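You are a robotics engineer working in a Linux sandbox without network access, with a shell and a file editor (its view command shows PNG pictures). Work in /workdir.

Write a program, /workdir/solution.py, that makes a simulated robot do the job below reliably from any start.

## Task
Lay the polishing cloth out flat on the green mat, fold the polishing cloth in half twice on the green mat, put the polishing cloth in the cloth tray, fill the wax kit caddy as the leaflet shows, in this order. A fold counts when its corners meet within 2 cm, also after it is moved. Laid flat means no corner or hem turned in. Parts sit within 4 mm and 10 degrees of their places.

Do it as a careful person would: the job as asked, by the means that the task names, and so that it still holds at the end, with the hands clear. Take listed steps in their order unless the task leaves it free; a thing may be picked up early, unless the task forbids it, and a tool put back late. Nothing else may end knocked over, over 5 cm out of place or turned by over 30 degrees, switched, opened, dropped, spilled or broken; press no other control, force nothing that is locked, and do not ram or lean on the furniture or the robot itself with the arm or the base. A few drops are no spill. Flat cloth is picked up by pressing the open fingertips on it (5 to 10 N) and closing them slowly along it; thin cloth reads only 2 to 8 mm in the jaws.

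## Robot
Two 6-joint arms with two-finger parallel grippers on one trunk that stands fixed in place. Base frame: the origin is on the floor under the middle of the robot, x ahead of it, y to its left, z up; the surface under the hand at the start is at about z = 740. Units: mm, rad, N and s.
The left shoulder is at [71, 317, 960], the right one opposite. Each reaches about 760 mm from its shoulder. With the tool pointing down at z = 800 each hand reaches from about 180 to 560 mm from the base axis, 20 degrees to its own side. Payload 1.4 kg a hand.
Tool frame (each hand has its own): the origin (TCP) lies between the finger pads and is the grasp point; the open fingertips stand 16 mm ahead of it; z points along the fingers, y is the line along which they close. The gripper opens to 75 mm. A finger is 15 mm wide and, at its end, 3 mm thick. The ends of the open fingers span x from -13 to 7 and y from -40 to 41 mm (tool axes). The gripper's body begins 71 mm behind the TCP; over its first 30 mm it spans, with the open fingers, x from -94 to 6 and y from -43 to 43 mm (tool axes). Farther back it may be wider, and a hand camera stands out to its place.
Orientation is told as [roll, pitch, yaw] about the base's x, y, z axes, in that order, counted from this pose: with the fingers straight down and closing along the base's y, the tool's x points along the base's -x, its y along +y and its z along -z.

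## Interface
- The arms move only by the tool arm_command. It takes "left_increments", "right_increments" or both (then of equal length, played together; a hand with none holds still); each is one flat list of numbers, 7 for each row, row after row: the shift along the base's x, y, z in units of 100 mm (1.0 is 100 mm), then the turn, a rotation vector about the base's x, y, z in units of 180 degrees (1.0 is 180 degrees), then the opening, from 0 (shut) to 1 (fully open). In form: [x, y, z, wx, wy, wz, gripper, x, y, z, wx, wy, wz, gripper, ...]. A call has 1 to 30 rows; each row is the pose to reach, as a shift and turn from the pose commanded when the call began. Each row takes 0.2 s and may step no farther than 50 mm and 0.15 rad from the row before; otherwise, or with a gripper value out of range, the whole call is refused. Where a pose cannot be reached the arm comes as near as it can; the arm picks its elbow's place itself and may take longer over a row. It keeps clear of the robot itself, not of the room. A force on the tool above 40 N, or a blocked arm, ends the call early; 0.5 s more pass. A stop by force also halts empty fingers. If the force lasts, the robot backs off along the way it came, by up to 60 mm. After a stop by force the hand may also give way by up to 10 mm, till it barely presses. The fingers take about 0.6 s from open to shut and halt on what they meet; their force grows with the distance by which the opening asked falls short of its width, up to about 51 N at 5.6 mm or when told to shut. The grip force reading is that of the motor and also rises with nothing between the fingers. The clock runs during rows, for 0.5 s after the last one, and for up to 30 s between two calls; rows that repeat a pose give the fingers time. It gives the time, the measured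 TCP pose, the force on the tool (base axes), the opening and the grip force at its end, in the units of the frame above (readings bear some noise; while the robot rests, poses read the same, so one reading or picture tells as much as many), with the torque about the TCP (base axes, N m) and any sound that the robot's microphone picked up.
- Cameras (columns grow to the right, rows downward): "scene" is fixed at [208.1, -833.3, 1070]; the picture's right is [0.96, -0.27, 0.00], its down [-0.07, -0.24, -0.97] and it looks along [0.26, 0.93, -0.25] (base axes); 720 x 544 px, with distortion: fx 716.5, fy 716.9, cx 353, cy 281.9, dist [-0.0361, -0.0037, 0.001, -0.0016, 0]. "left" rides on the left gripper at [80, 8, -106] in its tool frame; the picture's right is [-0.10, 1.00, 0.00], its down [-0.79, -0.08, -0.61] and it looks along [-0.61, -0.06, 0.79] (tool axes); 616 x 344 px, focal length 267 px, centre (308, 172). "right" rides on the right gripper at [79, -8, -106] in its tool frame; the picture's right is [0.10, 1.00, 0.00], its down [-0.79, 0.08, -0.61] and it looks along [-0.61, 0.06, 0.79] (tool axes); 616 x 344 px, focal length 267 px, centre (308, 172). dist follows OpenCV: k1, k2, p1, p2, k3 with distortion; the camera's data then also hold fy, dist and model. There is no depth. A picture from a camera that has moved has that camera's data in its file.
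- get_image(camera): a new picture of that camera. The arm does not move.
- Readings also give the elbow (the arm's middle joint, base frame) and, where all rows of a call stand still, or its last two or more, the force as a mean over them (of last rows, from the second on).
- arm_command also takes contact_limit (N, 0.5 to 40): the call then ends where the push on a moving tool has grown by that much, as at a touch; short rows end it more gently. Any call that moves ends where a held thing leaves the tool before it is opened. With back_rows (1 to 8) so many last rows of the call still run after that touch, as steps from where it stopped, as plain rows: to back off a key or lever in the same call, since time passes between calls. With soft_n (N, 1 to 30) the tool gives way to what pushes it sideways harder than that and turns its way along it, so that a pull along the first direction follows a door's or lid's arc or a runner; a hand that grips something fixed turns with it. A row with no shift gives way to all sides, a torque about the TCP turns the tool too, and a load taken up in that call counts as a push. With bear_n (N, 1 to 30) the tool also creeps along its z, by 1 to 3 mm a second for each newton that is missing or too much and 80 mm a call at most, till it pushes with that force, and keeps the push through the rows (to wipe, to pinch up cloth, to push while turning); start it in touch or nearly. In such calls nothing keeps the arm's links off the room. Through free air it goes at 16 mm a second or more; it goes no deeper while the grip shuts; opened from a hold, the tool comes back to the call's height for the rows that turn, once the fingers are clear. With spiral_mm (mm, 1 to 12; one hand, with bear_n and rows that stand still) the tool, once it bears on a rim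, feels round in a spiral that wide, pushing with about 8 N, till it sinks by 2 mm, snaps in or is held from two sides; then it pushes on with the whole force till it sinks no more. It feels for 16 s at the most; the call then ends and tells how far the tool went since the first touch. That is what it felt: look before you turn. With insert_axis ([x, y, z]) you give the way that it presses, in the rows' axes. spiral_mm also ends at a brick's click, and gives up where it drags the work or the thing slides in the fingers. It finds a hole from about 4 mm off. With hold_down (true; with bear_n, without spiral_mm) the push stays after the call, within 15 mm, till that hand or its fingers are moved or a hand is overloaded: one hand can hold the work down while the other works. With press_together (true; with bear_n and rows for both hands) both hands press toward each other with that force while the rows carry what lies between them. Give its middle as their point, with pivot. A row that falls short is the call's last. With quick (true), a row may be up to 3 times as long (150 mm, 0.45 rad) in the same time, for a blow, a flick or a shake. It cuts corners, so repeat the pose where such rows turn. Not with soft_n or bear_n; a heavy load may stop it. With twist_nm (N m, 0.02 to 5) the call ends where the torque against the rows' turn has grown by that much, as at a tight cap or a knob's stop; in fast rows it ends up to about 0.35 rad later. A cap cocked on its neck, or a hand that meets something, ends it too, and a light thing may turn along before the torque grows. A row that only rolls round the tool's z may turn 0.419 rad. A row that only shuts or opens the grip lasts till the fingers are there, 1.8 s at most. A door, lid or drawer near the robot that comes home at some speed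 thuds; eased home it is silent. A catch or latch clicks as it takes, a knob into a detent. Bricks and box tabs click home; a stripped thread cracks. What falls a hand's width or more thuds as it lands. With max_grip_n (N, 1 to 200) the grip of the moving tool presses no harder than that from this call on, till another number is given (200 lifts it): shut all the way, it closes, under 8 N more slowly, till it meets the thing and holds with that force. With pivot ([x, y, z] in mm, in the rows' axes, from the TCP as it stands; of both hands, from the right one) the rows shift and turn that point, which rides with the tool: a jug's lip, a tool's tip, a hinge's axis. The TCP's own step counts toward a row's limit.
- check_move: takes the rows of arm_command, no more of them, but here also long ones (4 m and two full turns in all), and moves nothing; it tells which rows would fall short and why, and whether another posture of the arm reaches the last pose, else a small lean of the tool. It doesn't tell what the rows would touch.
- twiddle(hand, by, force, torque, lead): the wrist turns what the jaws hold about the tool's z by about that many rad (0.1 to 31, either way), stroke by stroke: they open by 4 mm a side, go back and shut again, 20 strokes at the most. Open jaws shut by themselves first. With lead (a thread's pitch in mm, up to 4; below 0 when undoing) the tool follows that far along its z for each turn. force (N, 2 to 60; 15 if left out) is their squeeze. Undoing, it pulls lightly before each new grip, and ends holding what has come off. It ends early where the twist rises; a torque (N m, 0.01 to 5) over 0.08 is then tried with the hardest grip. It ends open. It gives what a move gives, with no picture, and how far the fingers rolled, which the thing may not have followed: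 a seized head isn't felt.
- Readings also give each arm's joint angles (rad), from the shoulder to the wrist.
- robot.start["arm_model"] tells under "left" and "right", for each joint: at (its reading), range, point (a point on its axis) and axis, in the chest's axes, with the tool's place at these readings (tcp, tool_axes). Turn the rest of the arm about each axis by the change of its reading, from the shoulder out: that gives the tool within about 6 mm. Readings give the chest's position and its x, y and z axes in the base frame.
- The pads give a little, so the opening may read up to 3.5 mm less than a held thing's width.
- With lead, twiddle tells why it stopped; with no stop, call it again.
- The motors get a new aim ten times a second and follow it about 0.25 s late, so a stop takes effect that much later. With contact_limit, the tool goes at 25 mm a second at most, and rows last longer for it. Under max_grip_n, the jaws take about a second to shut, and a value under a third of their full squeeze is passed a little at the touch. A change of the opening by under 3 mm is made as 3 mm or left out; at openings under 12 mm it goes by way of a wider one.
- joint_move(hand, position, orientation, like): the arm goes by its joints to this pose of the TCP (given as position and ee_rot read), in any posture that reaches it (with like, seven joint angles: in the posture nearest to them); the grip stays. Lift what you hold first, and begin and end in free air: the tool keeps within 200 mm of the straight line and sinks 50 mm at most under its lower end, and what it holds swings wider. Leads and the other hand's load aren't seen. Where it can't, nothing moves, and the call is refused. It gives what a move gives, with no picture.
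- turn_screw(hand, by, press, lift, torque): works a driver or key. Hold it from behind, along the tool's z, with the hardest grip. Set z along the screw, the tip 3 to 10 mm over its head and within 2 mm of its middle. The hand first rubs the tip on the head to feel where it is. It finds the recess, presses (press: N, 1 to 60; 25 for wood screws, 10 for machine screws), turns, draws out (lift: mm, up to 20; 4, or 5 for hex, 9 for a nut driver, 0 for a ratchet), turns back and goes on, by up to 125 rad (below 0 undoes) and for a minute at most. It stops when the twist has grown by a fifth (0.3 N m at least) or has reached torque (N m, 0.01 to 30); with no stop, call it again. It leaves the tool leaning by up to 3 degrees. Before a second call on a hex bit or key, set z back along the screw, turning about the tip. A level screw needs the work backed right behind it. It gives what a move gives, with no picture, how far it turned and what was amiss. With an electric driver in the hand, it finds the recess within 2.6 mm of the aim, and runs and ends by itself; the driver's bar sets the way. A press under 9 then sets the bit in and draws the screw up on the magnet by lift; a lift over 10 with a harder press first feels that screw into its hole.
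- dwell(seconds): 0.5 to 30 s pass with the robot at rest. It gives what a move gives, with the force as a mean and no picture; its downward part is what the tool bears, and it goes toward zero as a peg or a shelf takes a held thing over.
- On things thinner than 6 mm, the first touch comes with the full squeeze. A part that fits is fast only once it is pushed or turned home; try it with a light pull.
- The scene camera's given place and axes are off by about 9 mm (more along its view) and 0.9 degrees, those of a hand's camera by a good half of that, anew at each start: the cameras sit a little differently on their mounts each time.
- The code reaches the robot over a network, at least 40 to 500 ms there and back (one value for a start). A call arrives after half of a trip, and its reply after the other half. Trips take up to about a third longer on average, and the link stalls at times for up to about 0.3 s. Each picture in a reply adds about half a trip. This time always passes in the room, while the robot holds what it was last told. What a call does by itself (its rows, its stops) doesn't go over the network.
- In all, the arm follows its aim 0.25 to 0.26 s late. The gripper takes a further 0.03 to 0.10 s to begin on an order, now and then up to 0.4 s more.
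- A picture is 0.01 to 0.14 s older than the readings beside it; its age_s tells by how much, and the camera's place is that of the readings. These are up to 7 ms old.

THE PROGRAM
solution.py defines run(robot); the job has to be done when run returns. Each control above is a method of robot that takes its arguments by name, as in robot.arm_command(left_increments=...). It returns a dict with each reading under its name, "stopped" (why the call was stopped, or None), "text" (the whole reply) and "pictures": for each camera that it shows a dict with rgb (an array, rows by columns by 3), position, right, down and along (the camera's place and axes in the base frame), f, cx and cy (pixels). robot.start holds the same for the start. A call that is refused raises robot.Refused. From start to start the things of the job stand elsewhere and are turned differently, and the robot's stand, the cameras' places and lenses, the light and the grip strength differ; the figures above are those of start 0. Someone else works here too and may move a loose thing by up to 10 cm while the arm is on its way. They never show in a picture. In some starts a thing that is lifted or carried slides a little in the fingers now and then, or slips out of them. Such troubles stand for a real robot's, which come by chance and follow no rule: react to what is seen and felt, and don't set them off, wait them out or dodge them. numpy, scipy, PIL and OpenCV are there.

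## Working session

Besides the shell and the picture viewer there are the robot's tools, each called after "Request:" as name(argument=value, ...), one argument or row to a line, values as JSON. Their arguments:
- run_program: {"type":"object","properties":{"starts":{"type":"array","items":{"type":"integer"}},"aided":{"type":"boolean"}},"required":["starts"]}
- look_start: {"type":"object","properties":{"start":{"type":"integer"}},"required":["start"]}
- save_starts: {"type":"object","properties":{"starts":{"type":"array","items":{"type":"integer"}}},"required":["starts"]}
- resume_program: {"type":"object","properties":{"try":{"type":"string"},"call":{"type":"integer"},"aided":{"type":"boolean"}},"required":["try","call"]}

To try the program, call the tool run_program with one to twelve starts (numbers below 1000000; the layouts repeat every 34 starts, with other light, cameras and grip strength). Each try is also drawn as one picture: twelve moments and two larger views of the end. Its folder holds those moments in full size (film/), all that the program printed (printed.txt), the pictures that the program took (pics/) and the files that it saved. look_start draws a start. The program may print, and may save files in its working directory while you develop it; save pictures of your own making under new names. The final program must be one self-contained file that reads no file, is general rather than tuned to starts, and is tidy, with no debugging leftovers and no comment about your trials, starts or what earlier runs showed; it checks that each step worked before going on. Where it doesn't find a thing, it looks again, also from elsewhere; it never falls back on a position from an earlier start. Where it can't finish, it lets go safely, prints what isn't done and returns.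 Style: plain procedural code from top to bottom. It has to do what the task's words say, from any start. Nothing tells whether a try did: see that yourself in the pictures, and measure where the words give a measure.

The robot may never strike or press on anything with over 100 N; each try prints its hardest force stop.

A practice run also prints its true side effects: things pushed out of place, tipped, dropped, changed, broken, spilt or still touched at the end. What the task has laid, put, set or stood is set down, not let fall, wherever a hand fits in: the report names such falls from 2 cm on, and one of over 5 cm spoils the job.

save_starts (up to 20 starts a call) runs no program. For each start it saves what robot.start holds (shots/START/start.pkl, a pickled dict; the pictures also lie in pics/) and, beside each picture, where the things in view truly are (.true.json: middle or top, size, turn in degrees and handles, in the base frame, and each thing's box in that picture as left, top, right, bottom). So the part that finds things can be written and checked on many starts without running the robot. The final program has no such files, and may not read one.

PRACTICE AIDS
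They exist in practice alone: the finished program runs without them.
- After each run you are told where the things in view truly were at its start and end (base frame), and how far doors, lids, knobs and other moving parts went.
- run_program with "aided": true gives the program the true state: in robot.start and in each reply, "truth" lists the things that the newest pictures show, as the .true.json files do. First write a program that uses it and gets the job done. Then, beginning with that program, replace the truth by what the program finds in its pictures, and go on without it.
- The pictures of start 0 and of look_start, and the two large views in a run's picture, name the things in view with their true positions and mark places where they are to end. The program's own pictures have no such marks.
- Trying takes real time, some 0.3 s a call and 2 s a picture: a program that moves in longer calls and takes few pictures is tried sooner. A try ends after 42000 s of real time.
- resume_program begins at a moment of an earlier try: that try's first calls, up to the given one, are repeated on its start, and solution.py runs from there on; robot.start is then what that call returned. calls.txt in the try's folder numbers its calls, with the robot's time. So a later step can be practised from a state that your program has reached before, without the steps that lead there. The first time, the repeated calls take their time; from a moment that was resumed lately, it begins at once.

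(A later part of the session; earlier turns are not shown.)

```bash
cd /workdir; ls; ls src dev | head -100; wc -l src/*.py
```

```text
__pycache__
dev
pics
runs
shots
solution.py
src
start0
view
dev:
build.py
cal1.py
cal2.py
cal3.py
e0.py
e1.py
e10.py
e11.py
e12.py
e13.py
e14.py
e15.py
e16.py
e17.py
e18.py
e19.py
e2.py
e20.py
e3.py
e4.py
e5.py
e6.py
e7.py
e8.py
e9.py
fake.py
fric.py
g1.py
g2.py
kin.py
kp.py
lg.sh
lib0.py
lib1.py
load.py
mk.sh
mkresume.py
mont.py
old
old_p5_run008.py
prof.py
src_before_017
sumlog.sh
summary.py
summary2.py
t1.py
t10.py
t11.py
t12.py
t13.py
t14.py
t15.py
t16.py
t17.py
t18.py
t19.py
t2.py
t20.py
t21.py
t22.py
t3.py
t4.py
t5.py
t6.py
t7.py
t8.py
t9.py
tips.py
v1.py
v10.py
v11.py
v12.py
v13.py
v14.py
v2.py
v3.py
v4.py
v5.py
v6.py
v7.py
v8.py
v9.py

src:
p1_model.py
p2_motion.py
p3_sight.py
p4_cloth_sight.py
p5_cloth.py
p6_fold.py
x_dev.py
x_layouts.py
x_resume.py
   255 src/p1_model.py
   392 src/p2_motion.py
   347 src/p3_sight.py
   139 src/p4_cloth_sight.py
   448 src/p5_cloth.py
   329 src/p6_fold.py
    47 src/x_dev.py
     3 src/x_layouts.py
    12 src/x_resume.py
  1972 total
```

```bash
cd /workdir; cat src/p1_model.py
```

```text
"""Spread, fold and stow the polishing cloth, then fill the wax kit caddy.

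Lengths are in mm and angles in rad, in the base frame. Poses are true poses: the errors of
the arms and of the hand cameras are estimated from the mat, the caddy and the fingertips.
"""
import itertools
import pickle, time  #DEV

import cv2
import numpy as np
from scipy.ndimage import gaussian_filter1d, maximum_filter1d, minimum_filter1d
from scipy.optimize import least_squares
from scipy.spatial import cKDTree
from scipy.spatial.transform import Rotation

DEG = np.pi / 180
UP = np.array([0.0, 0.0, 1.0])
HANDS = ("left", "right")
OTHER = {"left": "right", "right": "left"}

# The robot.
SHOULDER = {"left": np.array([60.0, 300.0, 960.0]), "right": np.array([60.0, -300.0, 960.0])}
UPPER_ARM, FOREARM, FOREARM_BEND = 264.0, np.hypot(245, 60), np.arctan2(60, 245)
WRIST_TO_TCP = np.array([44.0, 0.0, 166.3])
TOOL_DOWN = np.diag([-1.0, 1.0, -1.0])
JOINT_LOW = np.array([-2.5, -1.536, 0.035, -1.536, -1.536, -2.059])
JOINT_HIGH = np.array([2.5, 2.059, 3.054, 1.536, 1.536, 2.059])
LINK_MASS = np.array([0.15, 1.47, 0.98, 0.47, 0.4, 0.7])
STIFFNESS = np.array([80.0, 80, 80, 10, 10, 10])
FRICTION_LAG = np.array([0.22, 0.42, 0.55, 0.40, 0.45, 0.40]) * DEG
GEAR_PLAY = np.array([0.15, 0.04, 0.02, 0.02, 0.07, 0.05]) * DEG
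EXTRA_TILTS = np.arange(-60, 96, 2.5) * DEG
FULL_OPENING = 75.0
TIP_AHEAD = 16.0
# A finger from its tip on: z in the tool frame, x of its curved back, its thickness.
FINGER_PROFILE = np.array([[16, -6.5, 3], [5, -15, 4.6], [-5, -22.3, 6.5], [-12, -26, 8.2], [-26, -36, 14],
                           [-40, -49, 20], [-52, -66, 23], [-63, -94, 24]])

# Errors of one arm: joint offsets, sag per N m, play under gravity, shift and lean of its
# foot, shift and turn of its camera. Both arms, the mat and the caddy share one estimate.
OFFSET, SAG, PLAY = slice(0, 6), slice(6, 12), slice(12, 18)
SHIFT, LEAN, CAMERA_SHIFT, CAMERA_TURN = slice(18, 21), slice(21, 24), slice(24, 27), slice(27, 30)
ERROR_MEAN = np.r_[np.zeros(6), np.array([0, .03, .1, .2, 0, 0, 0, 0, 0, .1, .1, .35]) * DEG, np.zeros(12)]
ERROR_SPREAD = np.r_[np.array([.7, 1, 1.5, 2, 2, 2.5, 0, .1, .15, .4, .3, 0, 0, .05, .08, .2, .15, .3]) * DEG,
                     7, 3, 3, .3 * DEG, .6 * DEG, 0, 3.5, 3.5, 3.5, np.full(3, .45 * DEG)]
SLOTS = {"left": slice(0, 30), "right": slice(30, 60), "mat": slice(60, 63), "caddy": slice(63, 66)}

# The things of the job.
TABLE_Z, MAT_Z = 740.0, 743.0
MAT_HALF = np.array([180.0, 210.0])
SHORT, LONG, DIAGONAL = 300.0, 360.0, 469.0
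PINCH_PUSH, BRUSH_PUSH, RIDGE_OPENING, WIDE_RIDGE = 8.0, 6.0, 48.0, 56.0
TIP_INSET, FLAP, EDGE = 30.0, 14.0, 11.0

state = {}


class GiveUp(Exception):
    """The job cannot be carried on."""


def log(*words):  #DEV
    with np.printoptions(precision=1, suppress=True, linewidth=200), open("log.txt", "a") as f:  #DEV
        print("%6.1f %5d" % (state["reading"]["time_s"], time.time() - state["t0"]), *words, file=f)  #DEV


# ---------------------------------------------------------------- geometry

def turn(axis, angle):
    """Rotation matrices about the x (0), y (1) or z (2) axis."""
    angle = np.asarray(angle, float)
    matrix = np.zeros(angle.shape + (3, 3))
    i, j = (axis + 1) % 3, (axis + 2) % 3
    matrix[..., axis, axis] = 1
    matrix[..., i, i] = matrix[..., j, j] = np.cos(angle)
    matrix[..., j, i] = np.sin(angle)
    matrix[..., i, j] = -np.sin(angle)
    return matrix


def spun(vector):
    return Rotation.from_rotvec(vector).as_matrix()


def turn_between(first, second):
    return Rotation.from_matrix(second @ first.T).as_rotvec()


def apply(matrix, vector):
    return np.einsum("...ij,...j->...i", matrix, vector)


def length(vector):
    return np.linalg.norm(vector, axis=-1)


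def unit(vector):
    vector = np.asarray(vector, float)
    return vector / (length(vector)[..., None] + 1e-9)


def bearing(vector):
    return np.arctan2(vector[..., 1], vector[..., 0])


def heading(angle):
    return np.stack([np.cos(angle), np.sin(angle)], -1)


def wrapped(angle):
    return (angle + np.pi) % (2 * np.pi) - np.pi


def across(vector):
    return np.stack([-vector[..., 1], vector[..., 0]], -1)


def at_height(xy, z):
    xy = np.asarray(xy, float)[..., :2]
    return np.concatenate([xy, np.broadcast_to(np.asarray(z, float)[..., None], xy.shape[:-1] + (1,))], -1)


def combinations(*choices):
    """One flat array for each argument, together holding every combination."""
    return [grid.ravel() for grid in np.meshgrid(*choices, indexing="ij")]


def tool_turn(yaw, tilt=0.0, side=0.0, spin=0.0):
    """Tool axes: fingers down and facing yaw, then tilted forward, to the side, and spun."""
    return turn(2, yaw) @ turn(1, -np.asarray(tilt)) @ turn(0, side) @ turn(2, spin) @ TOOL_DOWN


# ---------------------------------------------------------------- arm model

def chain(hand, q):
    """Joint places, joint axes, TCP and tool axes of a flawless arm."""
    frame = turn(2, q[..., 0])
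    place = SHOULDER[hand] + np.zeros(q.shape[:-1] + (3,))
    places, axes = [place], [frame[..., 2]]
    steps = (((20, 0, 0), 1, 0), ((0, 0, UPPER_ARM), 1, np.pi / 2), ((245, 0, 60), 1, np.pi / 2),
             ((0, 0, -74), 0, 0), ((0, 0, 0), 2, 0))
    for joint, (link, axis, zero) in enumerate(steps, 1):
        place = place + frame @ np.array(link, float)
        frame = frame @ turn(axis, q[..., joint] - zero)
        places.append(place)
        axes.append(frame[..., axis])
    frame = frame @ TOOL_DOWN
    return np.stack(places, -2), np.stack(axes, -2), place + frame @ WRIST_TO_TCP, frame


def solve_chain(hand, position, axes):
    """Joint angles of a flawless arm; not a number where the pose is too far."""
    wrist = position - axes @ WRIST_TO_TCP - SHOULDER[hand]
    swing = bearing(wrist)
    rest = turn(2, -swing) @ axes @ TOOL_DOWN
    pitch = np.arctan2(rest[..., 0, 2], rest[..., 2, 2])
    out = length(wrist[..., :2]) - 20 + 74 * np.sin(pitch)
    up = wrist[..., 2] + 74 * np.cos(pitch)
    span = np.hypot(out, up)
    with np.errstate(invalid="ignore"):
        shoulder = np.arctan2(out, up) - np.arccos((UPPER_ARM ** 2 + span ** 2 - FOREARM ** 2) / (2 * UPPER_ARM * span))
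        elbow = np.arccos((span ** 2 - UPPER_ARM ** 2 - FOREARM ** 2) / (2 * UPPER_ARM * FOREARM)) + FOREARM_BEND
    return np.stack([swing, shoulder, elbow, pitch - shoulder - elbow + np.pi,
                     -np.arcsin(np.clip(rest[..., 1, 2], -1, 1)), np.arctan2(rest[..., 1, 0], rest[..., 1, 1])], -1)


def gravity_torque(hand, q):
    places, axes, _, tool = chain(hand, q)
    centres = (places + np.concatenate([places[..., 1:, :], places[..., 5:, :]], -2)) / 2
    centres[..., 5, :] += tool @ np.array([5.0, 0.0, 70.0])
    weight = 9.81e-3 * LINK_MASS[:, None]
    moment = np.flip(np.cumsum(np.flip(weight * centres, -2), -2), -2) - np.cumsum(weight[::-1], 0)[::-1] * places
    return np.sum(np.cross(UP, moment) * axes, -1)


def yielding(hand, q, force):
    """How far the motors' aims lie beyond q when the fingertips push with this force."""
    places, axes, position, tool = chain(hand, q)
    tips = position + TIP_AHEAD * tool[..., 2]
    return 1e-3 * np.cross(axes, tips[..., None, :] - places) @ force / STIFFNESS


def errors_of(name):
    return state["estimate"][SLOTS[name]]


def joint_error(hand, q):
    errors, torque = errors_of(hand), gravity_torque(hand, q)
    return errors[OFFSET] + errors[SAG] * torque + errors[PLAY] * np.tanh(torque / 0.05)


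def true_pose(hand, q, sense=0.0):
    """Where the tool is when the motors read q; sense is the way that each joint last went."""
    errors = errors_of(hand)
    _, _, position, axes = chain(hand, q + joint_error(hand, q) - GEAR_PLAY * sense)
    lean = spun(errors[LEAN])
    return SHOULDER[hand] + errors[SHIFT] + (position - SHOULDER[hand]) @ lean.T, lean @ axes


def motor_angles(hand, position, axes):
    errors = errors_of(hand)
    lean = spun(errors[LEAN])
    q = solve_chain(hand, SHOULDER[hand] + (position - SHOULDER[hand] - errors[SHIFT]) @ lean, lean.T @ axes)
    return q - joint_error(hand, q - errors[OFFSET])


def slack(q):
    """How far the joints are from their ends and the arm from being stretched; below 0 is out of reach."""
    ends = np.minimum(q - JOINT_LOW, JOINT_HIGH - q).min(-1) - 0.035
    return np.nan_to_num(np.minimum(ends, (q[..., 2] - FOREARM_BEND - 0.3) / 2), nan=-1.0)


def camera_pose(hand, position, axes):
    errors, (place, turned) = errors_of(hand), state["mount"][hand]
    return position + axes @ (place + errors[CAMERA_SHIFT]), axes @ spun(errors[CAMERA_TURN]) @ turned


def read_angles(hand):
    angles, sign = state["reading"][hand + "_joint angles"], 1 if hand == "left" else -1
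    return np.array([-sign * angles[0], angles[1], angles[3], angles[4], sign * (angles[5] - np.pi / 2), sign * angles[6]])


def read_sense(hand):
    return np.tanh((state["aim"][hand] - read_angles(hand)) / 0.004)


def tool_pose(hand):
    return true_pose(hand, read_angles(hand), read_sense(hand))


def jaw_width(hand):
    return state["reading"][hand + "_grip_width"]


def wake(robot):
    """Take over the start readings; nothing is known yet of the room."""
    state.clear()
    state.update(robot=robot, reading=robot.start, aim={}, goal={}, sense={}, push={}, grip={}, mount={}, lens={},
                 holding={}, parts={}, fixtures={})
    state["t0"], state["pictures"] = time.time(), []  #DEV
    state["estimate"] = np.r_[ERROR_MEAN, ERROR_MEAN, np.zeros(6)]
    state["doubt"] = np.diag(np.r_[ERROR_SPREAD, ERROR_SPREAD, np.zeros(6)] ** 2)
    for hand in HANDS:
        q, picture = read_angles(hand), robot.start["pictures"][hand]
        _, _, position, axes = chain(hand, q)
        state["aim"][hand], state["goal"][hand], state["sense"][hand], state["push"][hand] = q, q, np.zeros(6), np.zeros(3)
        state["grip"][hand] = jaw_width(hand)
        state["mount"][hand] = (axes.T @ (picture["position"] - position), axes.T @ given_axes(picture))
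        state["lens"][hand] = (picture["f"], np.array([picture["cx"], picture["cy"]]), picture["rgb"].shape[1::-1])


def given_axes(picture):
    return Rotation.from_matrix(np.array([picture["right"], picture["down"], picture["along"]]).T).as_matrix()
```

```bash
cd /workdir; cat src/p2_motion.py
```

```text
# ---------------------------------------------------------------- clearance

def hand_points(opening):
    """Points on the fingers, the gripper's body and the camera's stick, in the tool frame."""
    points = []
    for z, back, thick in FINGER_PROFILE:
        for x, side in itertools.product(np.linspace(6, back, 2 + int(6 - back) // 22), (-1, 1)):
            points += [(x, side * opening / 2, z), (x, side * (opening / 2 + thick * (1 - (6 - x) / 170)), z)]
    points += itertools.product((-94, -69, -44, -19, 6), (-47, -24, 0, 24, 47), (-71, -98))
    points += [(x, 0, -112) for x in (20, 40, 60)]
    points += itertools.product((70, 102), (-19, 19), (-98, -128))
    return np.array(points, float)


def arm_balls(hand, q):
    """Centres and radii of balls that cover the wrist and the two long links."""
    places, _, position, axes = chain(hand, q + errors_of(hand)[OFFSET])
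    shoulder, elbow, knuckle, wrist = (places[..., k, :] for k in (1, 2, 3, 4))
    centres = [wrist + axes[..., 2] * 40, wrist, (wrist + knuckle) / 2, knuckle]
    centres += [elbow + (knuckle - elbow) * k / 4 for k in range(4)] + [(shoulder + elbow) / 2]
    return np.stack(centres, -2) + errors_of(hand)[SHIFT], np.array([36, 52, 52, 42, 45, 40, 40, 40, 45.0])


def box_distance(points, box):
    centre, axes, half = box
    beyond = np.abs((points - centre) @ axes) - half
    return length(np.maximum(beyond, 0)) + np.minimum(beyond.max(-1), 0)


def post_distance(points, xy, radius, top):
    out, up = length(points[..., :2] - xy) - radius, points[..., 2] - top
    return np.hypot(np.maximum(out, 0), np.maximum(up, 0)) + np.minimum(np.maximum(out, up), 0)


def room_distance(points, ignore=()):
    """Distance from points to the nearest thing that stands on the table or belongs to the robot's trunk."""
    nearest = box_distance(points, (np.array([-20.0, 0, 875]), np.eye(3), np.array([150.0, 400, 45])))
    nearest = np.minimum(nearest, box_distance(points, (np.array([0.0, 0, 840]), np.eye(3), np.array([170.0, 170, 80]))))
    nearest = np.minimum(nearest, post_distance(points, np.array([-40.0, 0]), 60, 1700))
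    for name, box in state["fixtures"].items():
        if name not in ignore:
            nearest = np.minimum(nearest, box_distance(points, box))
    for name, part in state["parts"].items():
        if name not in ignore:
            for radius, height in part["shape"]:
                nearest = np.minimum(nearest, post_distance(points, part["xy"], radius, part["foot"] + height))
    return nearest


def clearance(hand, q, opening, ignore=(), other=None):
    """Least gap between an arm at q and the room or the other arm; the fingertips may touch the table."""
    position, axes = true_pose(hand, q)
    model = hand_points(opening)
    points = position[..., None, :] + model @ np.swapaxes(axes, -1, -2)
    centres, radii = arm_balls(hand, q)
    gap = np.minimum(room_distance(points, ignore).min(-1), (room_distance(centres[..., :8, :], ignore) - radii[:8]).min(-1))
    gap = np.minimum(gap, points[..., model[:, 2] < -30, 2].min(-1) - TABLE_Z)
    if "arm" not in ignore:
        other = state["goal"][OTHER[hand]] if other is None else other
        gap = np.minimum(gap, arms_gap(hand, q, other))
    return np.nan_to_num(gap, nan=-99.0)


def padded_balls(hand, q):
    """Centres and radii of balls that cover an arm and its hand, with the margin that the robot keeps by itself."""
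    pairs = np.array([[0, 12, -2, 22], [-15, 18, -30, 30], [-48, 20, -56, 34], [-10, 20, -58, 32], [-72, 22, -85, 38], [-22, 22, -85, 38]], float)
    hand_balls = np.vstack([pairs, pairs * (1, -1, 1, 1), [[45, 0, -112, 23], [86, 0, -112, 36]]])
    centres, radii = arm_balls(hand, q)
    position, axes = true_pose(hand, q)
    return (np.concatenate([centres, position[..., None, :] + hand_balls[:, :3] @ np.swapaxes(axes, -1, -2)], -2),
            np.r_[radii + (15, 19, 19, 22, 33, 22, 22, 22, 25), hand_balls[:, 3]])


def arms_gap(hand, q, other):
    """Least gap between this arm at q and the other one at its angles."""
    (mine, my_radii), (theirs, their_radii) = padded_balls(hand, q), padded_balls(OTHER[hand], other)
    squares = np.sum(mine ** 2, -1)[..., :, None] + np.sum(theirs ** 2, -1)[..., None, :] - 2 * mine @ np.swapaxes(theirs, -1, -2)
    return (np.sqrt(np.abs(squares)) - my_radii[:, None] - their_radii).min((-1, -2))


# ---------------------------------------------------------------- motion

def goal_pose(hand):
    return true_pose(hand, state["goal"][hand])


def straight(first, second, count):
    """Poses on the line from one pose to another, without the first."""
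    share = np.arange(1, count + 1)[:, None] / count
    return first[0] + share * (second[0] - first[0]), spun(share * turn_between(first[1], second[1])) @ first[1]


def line_rows(hand, start, position, axes, step):
    first = true_pose(hand, start)
    count = max(length(position - first[0]) / step, length(turn_between(first[1], axes)) / min(0.12, step / 120))
    return motor_angles(hand, *straight(first, (position, axes), int(np.ceil(count + 1e-6))))


def joint_rows(hand, start, end, step):
    shares = np.linspace(0, 1, 41)
    effort = np.r_[0, np.cumsum(row_effort(hand, start + shares[:, None] * (end - start), step, 0.12) + 1e-9)]
    shares = np.interp(np.linspace(0, effort[-1], int(np.ceil(effort[-1])) + 1)[1:], effort, shares)
    return start + shares[:, None] * (end - start)


def play(paths, grips=None, rest=0, push=0.0, drags=None, **options):
    """Run rows of motor angles, for one hand or both. Tells whether all were carried out.

    The fingertips press down with push, and sideways with their hand's drag times as much.
    """
    grips, drags = grips or {}, drags or {}
    count = rest + max([len(rows) for rows in paths.values()] + [np.size(grip) for grip in grips.values()])
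    tracks, pieces = {}, np.ones(count, int)
    for hand in set(paths) | set(grips):
        rows, grip = np.reshape(paths.get(hand, state["goal"][hand]), (-1, 6)), np.atleast_1d(grips.get(hand, state["grip"][hand]))
        if np.isnan(rows).any():
            raise GiveUp("a pose is out of reach")
        aims = motor_aims(hand, prolonged(rows, count), np.outer(prolonged(np.atleast_1d(push), count), np.r_[drags.get(hand, (0, 0)), -1]))
        tracks[hand] = aims, prolonged(grip, count)
        fine = row_effort(hand, between(aims, np.arange(4 * count + 1) / 4), 46.0, 0.138).reshape(count, 4)
        pieces = np.maximum(pieces, np.ceil(4 * fine.max(1)).astype(int))
    marks = np.concatenate([row + np.arange(1, number + 1) / number for row, number in enumerate(pieces)])
    for begin in range(0, len(marks), 30):
        increments = {}
        for hand, (aims, grip) in tracks.items():
            chunk = marks[begin:begin + 30]
            increments[hand + "_increments"] = to_increments(hand, between(aims, chunk), grip[np.ceil(chunk - 1e-9).astype(int) - 1])
        try:
            reading = state["reading"] = state["robot"].arm_command(**increments, **options)
        except state["robot"].Refused:
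            reading = dict(state["reading"], stopped="refused")
        state.setdefault("calls", []).append(({hand: state["aim"][hand].copy() for hand in HANDS}, {k: v for k, v in reading.items() if k not in ("pictures", "text")}, options))  #DEV
        for hand in tracks:  #DEV
            log(" ", hand, len(increments[hand + "_increments"]) // 7, "rows to", goal_pose(hand)[0], "off", tool_pose(hand)[0] - goal_pose(hand)[0], "F", reading[hand + "_force"], "w", jaw_width(hand), reading["stopped"] or "", [(k, v) for k, v in reading.items() if not k.startswith(("left_", "right_", "chest", "time", "text", "pictures", "stopped", "truth", "left joints", "right joints", "stops so far"))] or "")  #DEV
        if reading["stopped"] or any("out of reach" in key for key in reading):
            log("  TEXT", reading["stopped"], [line for line in reading["text"].splitlines() if not line.startswith(("left_", "right_", "chest", "time", "left joints", "right joints"))])  #DEV
            state["stopped"] = str(reading["stopped"])
            for hand in HANDS:
                if "now the measured one" in state["stopped"]:
                    take_over(hand, read_angles(hand))
                elif hand in tracks:
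                    command_afresh(hand)
            return False
    return True


def take_over(hand, q):
    state["goal"][hand] = state["aim"][hand] = q
    state["sense"][hand], state["push"][hand] = np.zeros(6), np.zeros(3)


def command_afresh(hand):
    """After a call that ended early, command the pose at which the arm stands, or one a little higher."""
    reading, q = state["reading"], read_angles(hand)
    _, _, position, axes = chain(hand, q)
    for rise in (0.0, 10.0, 25.0):
        try:
            state["reading"] = state["robot"].joint_move(hand=hand, position=(position + rise * UP).tolist(),
                                                         orientation=reading[hand + "_ee_rot"], like=reading[hand + "_joint angles"])
        except state["robot"].Refused as e:
            log("  TEXT afresh", e)  #DEV
            continue
        q = solve_chain(hand, position + rise * UP, axes)
        break
    take_over(hand, read_angles(hand) if np.isnan(q).any() else q)


def between(rows, marks):
    return np.stack([np.interp(marks, np.arange(len(rows)), column) for column in rows.T], -1)


def prolonged(rows, count):
    return rows[np.minimum(np.arange(count), len(rows) - 1)]


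def row_effort(hand, rows, step, swing):
    """The steps from row to row, as shares of the longest allowed shift or turn."""
    _, _, positions, axes = chain(hand, rows)
    turns = Rotation.from_matrix(axes[1:] @ np.swapaxes(axes[:-1], 1, 2)).magnitude()
    return np.maximum(length(np.diff(positions, axis=0)) / step, turns / swing)


def motor_aims(hand, rows, pushes):
    """The aims for the motors, from the present one on: each joint is led by as much as friction and the push hold it back."""
    aims = [state["aim"][hand]]
    for q, push in zip(rows, pushes):
        changed = np.any(q != state["goal"][hand]) or np.any(push != state["push"][hand])
        state["sense"][hand] = np.clip(state["sense"][hand] + (q - state["goal"][hand]) / 0.003, -1, 1)
        state["goal"][hand], state["push"][hand] = q, push
        aims.append(q + FRICTION_LAG * state["sense"][hand] + yielding(hand, q, push) if changed else aims[-1])
    return np.array(aims)


def to_increments(hand, aims, grips):
    _, _, origin, origin_axes = chain(hand, state["aim"][hand])
    _, _, positions, axes = chain(hand, aims)
    state["aim"][hand], state["grip"][hand] = aims[-1], grips[-1]
    rows = np.c_[(positions - origin) / 100, turn_between(origin_axes, axes) / np.pi, np.clip(np.divide(grips, FULL_OPENING), 0, 1)]
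    return rows.ravel().tolist()


def slide(hand, position, axes=None, step=25.0, grip=None, **options):
    """Move the tool on a straight line."""
    axes = goal_pose(hand)[1] if axes is None else axes
    rows = line_rows(hand, state["goal"][hand], np.asarray(position, float), axes, step)
    return play({hand: rows}, None if grip is None else {hand: grip}, **options)


def settle(hands, within=1.5, tries=2):
    """Push the joints that friction has left short of their goal."""
    for _ in range(tries):
        increments = {}
        for hand in hands:
            if length(tool_pose(hand)[0] - goal_pose(hand)[0]) > within:
                q, aim = read_angles(hand), state["aim"][hand]
                missing = state["goal"][hand] + GEAR_PLAY * read_sense(hand) - q
                way = np.sign(missing)
                pushed = q + missing + way * np.maximum(FRICTION_LAG * 0.8, way * (aim - q))
                pushed = np.where(np.abs(missing) > 0.1 * DEG, pushed, aim)
                pushed = state["goal"][hand] + np.clip(pushed - state["goal"][hand], -2 * DEG, 2 * DEG)
                increments[hand + "_increments"] = to_increments(hand, pushed[None], [state["grip"][hand]])
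        if not increments:
            return
        state["reading"] = state["robot"].arm_command(**increments)
        log("  settle", [tool_pose(hand)[0] - goal_pose(hand)[0] for hand in hands])  #DEV


def raised(hand, q, rise, retreat):
    """The posture that holds the tool higher and nearer, tilted outward as far as the wrist needs; or None."""
    position, axes = true_pose(hand, q)
    outward = np.array([np.cos(q[0]), np.sin(q[0]), 0.0])
    tilt, back = combinations(np.arange(0, 70, 6) * DEG, np.array([0.0, 25, 50, -25]))
    options = motor_angles(hand, position + rise * UP - (back[:, None] + retreat) * outward, spun(tilt[:, None] * np.cross(outward, UP)) @ axes)
    cost = np.where(slack(options) > 0.01, tilt + np.abs(back) / 60, np.inf)
    return options[np.argmin(cost)] if np.isfinite(cost.min()) else None


def route(hand, end, opening, ignore=(), step=42.0, load=None):
    """Rows to a posture that keep clear of the room: direct if possible, else over the top."""
    start = state["goal"][hand]

    def gaps(rows):
        gap = clearance(hand, rows, opening, ignore)
        position, axes = true_pose(hand, rows)
        gap = np.minimum(gap, position[:, 2] - MAT_Z)
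        if load is not None:
            points = position[:, None] + load @ np.swapaxes(axes, 1, 2)
            gap = np.minimum(gap, np.minimum(room_distance(points, ignore), points[..., 2] - TABLE_Z).min(-1))
        return gap

    first, last = gaps(np.array([start, end]))
    best, best_score = None, -np.inf
    for away, toward in sorted(itertools.product(((0, 0), (50, 0), (110, 0), (30, 65), (180, 0)), repeat=2), key=np.sum):
        stops = [start, raised(hand, start, *away) if any(away) else start, raised(hand, end, *toward) if any(toward) else end, end]
        if any(stop is None for stop in stops):
            continue
        legs = [(a, b) for a, b in zip(stops, stops[1:]) if a is not b]
        fine = np.vstack([joint_rows(hand, a, b, 14.0) for a, b in legs])
        way = np.cumsum(length(np.diff(true_pose(hand, np.vstack([start, fine]))[0], axis=0)))
        wanted = np.minimum(25, np.minimum(first - 2 + 0.2 * way, last - 2 + 0.2 * (way[-1] - way)))
        score = (gaps(fine) - wanted).min()
        if score > best_score:
            best, best_score = legs, score
        if score >= 0:
            break
    if best_score < -15:
        return None
    return np.vstack([joint_rows(hand, a, b, step) for a, b in best])


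def leaning(hand, position, axes):
    """Tilt, side tilt and spin of the tool, counted from the way that the arm reaches; the spin within the wrist's range."""
    rest = turn(2, -bearing(position - SHOULDER[hand])) @ axes @ TOOL_DOWN
    return np.stack([-np.arctan2(rest[..., 0, 2], rest[..., 2, 2]), -np.arcsin(rest[..., 1, 2]),
                     np.clip(np.arctan2(rest[..., 1, 0], rest[..., 1, 1]), -1.85, 1.85)], -1)


def tilted_postures(hand, positions, leanings, ignore=()):
    """For each position the postures with that leaning and any further tilt, and what each of them costs."""
    tilt, side, spin = leanings.T[..., None]
    options = motor_angles(hand, positions[:, None], tool_turn(bearing(positions - SHOULDER[hand])[:, None], tilt + EXTRA_TILTS, side, spin))
    usable = (slack(options) > 0) & (np.abs(tilt + EXTRA_TILTS) < 40 * DEG + (positions[:, 2:] - MAT_Z - 20) / 200)
    gap = np.zeros(usable.shape)
    gap[usable] = clearance(hand, options[usable], 10.0, ("arm", *ignore))
    return options, np.where(gap > 0, EXTRA_TILTS ** 2 + (np.maximum(20 - gap, 0) / 10) ** 2, np.inf)


def carry_rows(hand, positions, axes, ignore=()):
    """Rows that take the TCP through the positions and end with these axes, tilted outward as far as the arm needs.

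    A position that cannot be held is drawn toward the middle of the arm's range.
    """
    leanings = np.linspace(leaning(hand, *goal_pose(hand)), leaning(hand, positions[-1], axes), len(positions) + 1)[1:]
    options, cost = tilted_postures(hand, positions, leanings, ignore)
    for _ in range(20):
        beyond = ~np.isfinite(cost.min(1))
        if not beyond.any():
            break
        log("BEYOND", hand, positions[beyond].round().tolist())  #DEV
        easy = SHOULDER[hand] + at_height(380 * unit((positions - SHOULDER[hand])[:, :2]), -60)
        positions = positions + 8 * beyond[:, None] * unit(easy - positions)
        options[beyond], cost[beyond] = tilted_postures(hand, positions[beyond], leanings[beyond], ignore)
    else:
        raise GiveUp("the %s hand cannot carry the cloth that way" % hand)
    cost[-1] *= 20
    jump = 16 * (EXTRA_TILTS[:, None] - EXTRA_TILTS) ** 2
    total, came_from = 16 * EXTRA_TILTS ** 2 + cost[0], []
    for row_cost in cost[1:]:
        came_from.append(np.argmin(total + jump, 1))
        total = np.min(total + jump, 1) + row_cost
    chosen = [int(np.argmin(total))]
    for links in came_from[::-1]:
        chosen.append(links[chosen[-1]])
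    return options[np.arange(len(positions)), chosen[::-1]]


def parted(paths, ignore):
    """Both arms' rows with the tools leant so that the arms keep a gap; the TCPs go the same way."""
    poses = {hand: true_pose(hand, rows) for hand, rows in paths.items()}
    blend = np.maximum(1 - np.abs(np.linspace(0, 5, len(paths["left"]) + 1)[1:, None] - np.arange(1, 6)), 0)
    best, random = np.zeros((2, 5, 3)), np.random.default_rng(0)
    for spread in np.geomspace(0.25, 0.04, 30):
        trials = best + spread * random.normal(size=(24, 2, 5, 3)) * (random.random((24, 2, 5, 1)) < 0.35)
        trials[0] = best
        rows, cost = {}, 0.0
        for hand, lean in zip(HANDS, np.moveaxis(blend @ trials, 1, 0)):
            rows[hand] = motor_angles(hand, poses[hand][0], spun(lean.reshape(-1, 3)).reshape(lean.shape + (3,)) @ poses[hand][1])
            cost = cost + length(lean) ** 2 + 1000 * np.maximum(-slack(rows[hand]), 0)
            cost = cost + (np.maximum(12 - clearance(hand, rows[hand], 10.0, ("arm", *ignore)), 0) / 7) ** 2
        cost = cost + (np.maximum(18 - arms_gap("left", rows["left"], rows["right"]), 0) / 7) ** 2
        chosen = np.argmin(np.nan_to_num(cost.sum(1), nan=np.inf))
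        best = trials[chosen]
    return {hand: rows[hand][chosen] for hand in HANDS}


def carry(ways, step, axes=None, ignore=()):
    """Take one hand or both along their points, in step with each other, and on again if a slip ends the call."""
    ways = {hand: np.vstack([goal_pose(hand)[0], way]) for hand, way in ways.items()}
    legs = np.max([length(np.diff(way, axis=0)) for way in ways.values()], 0)
    along = np.r_[0, np.cumsum(legs + 1e-6)]
    marks = np.linspace(0, along[-1], int(np.ceil(along[-1] / step)) + 1)[1:]
    courses = {hand: (np.stack([np.interp(marks, along, column) for column in way.T], -1), axes[hand] if axes else goal_pose(hand)[1])
               for hand, way in ways.items()}
    paths = {hand: carry_rows(hand, *course, ignore) for hand, course in courses.items()}
    if len(paths) == 2 and arms_gap("left", paths["left"], paths["right"]).min() < 12:
        paths = parted(paths, ignore)
    if len(paths) == 2:  #DEV
        log("GAP", int(arms_gap("left", paths["left"], paths["right"]).min()))  #DEV
    for _ in range(3):
        if play(paths):
            return True
        if "left the tool" not in state["stopped"]:
            break
        reached = np.argmin(sum(length(rows - state["goal"][hand]) for hand, rows in paths.items()))
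        paths = {hand: rows[reached:] for hand, rows in paths.items()}
    return False


def within_reach(points, axes, way, most=240):
    """The least shift along a way after which each hand can hold its point, with a little to spare; or None."""
    for shift in sorted(np.arange(-most, most + 1, 10.0), key=abs):
        for hand, point in points.items():
            positions = point + np.outer([shift - 6, shift + 6], at_height(way, 0))
            if not np.isfinite(tilted_postures(hand, positions, leaning(hand, positions, axes[hand]))[1].min(1)).all():
                break
        else:
            return shift
    return None


def travel(hand, end, grip=None, ignore=(), step=42.0, load=None):
    """Go to a posture through free air. Tells whether the arm got there."""
    opening = state["grip"][hand] if grip is None else grip
    for _ in range(2):
        rows = route(hand, end, max(opening, jaw_width(hand)), ignore, step, load)
        if rows is not None and play({hand: rows}, {hand: opening}):
            return True
        if OTHER[hand] not in state["holding"]:
            park(OTHER[hand])
    return False


def park(hand):
    """Fold an arm away, high up on its own side."""
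    sign = 1 if hand == "left" else -1
    q = np.array([sign * 0.75, -0.15, 1.65, 1.35, 0.0, 0.0])
    if np.abs(state["goal"][hand] - q).max() > 0.05:
        rows = route(hand, q, jaw_width(hand))
        if rows is not None:
            play({hand: rows})
```

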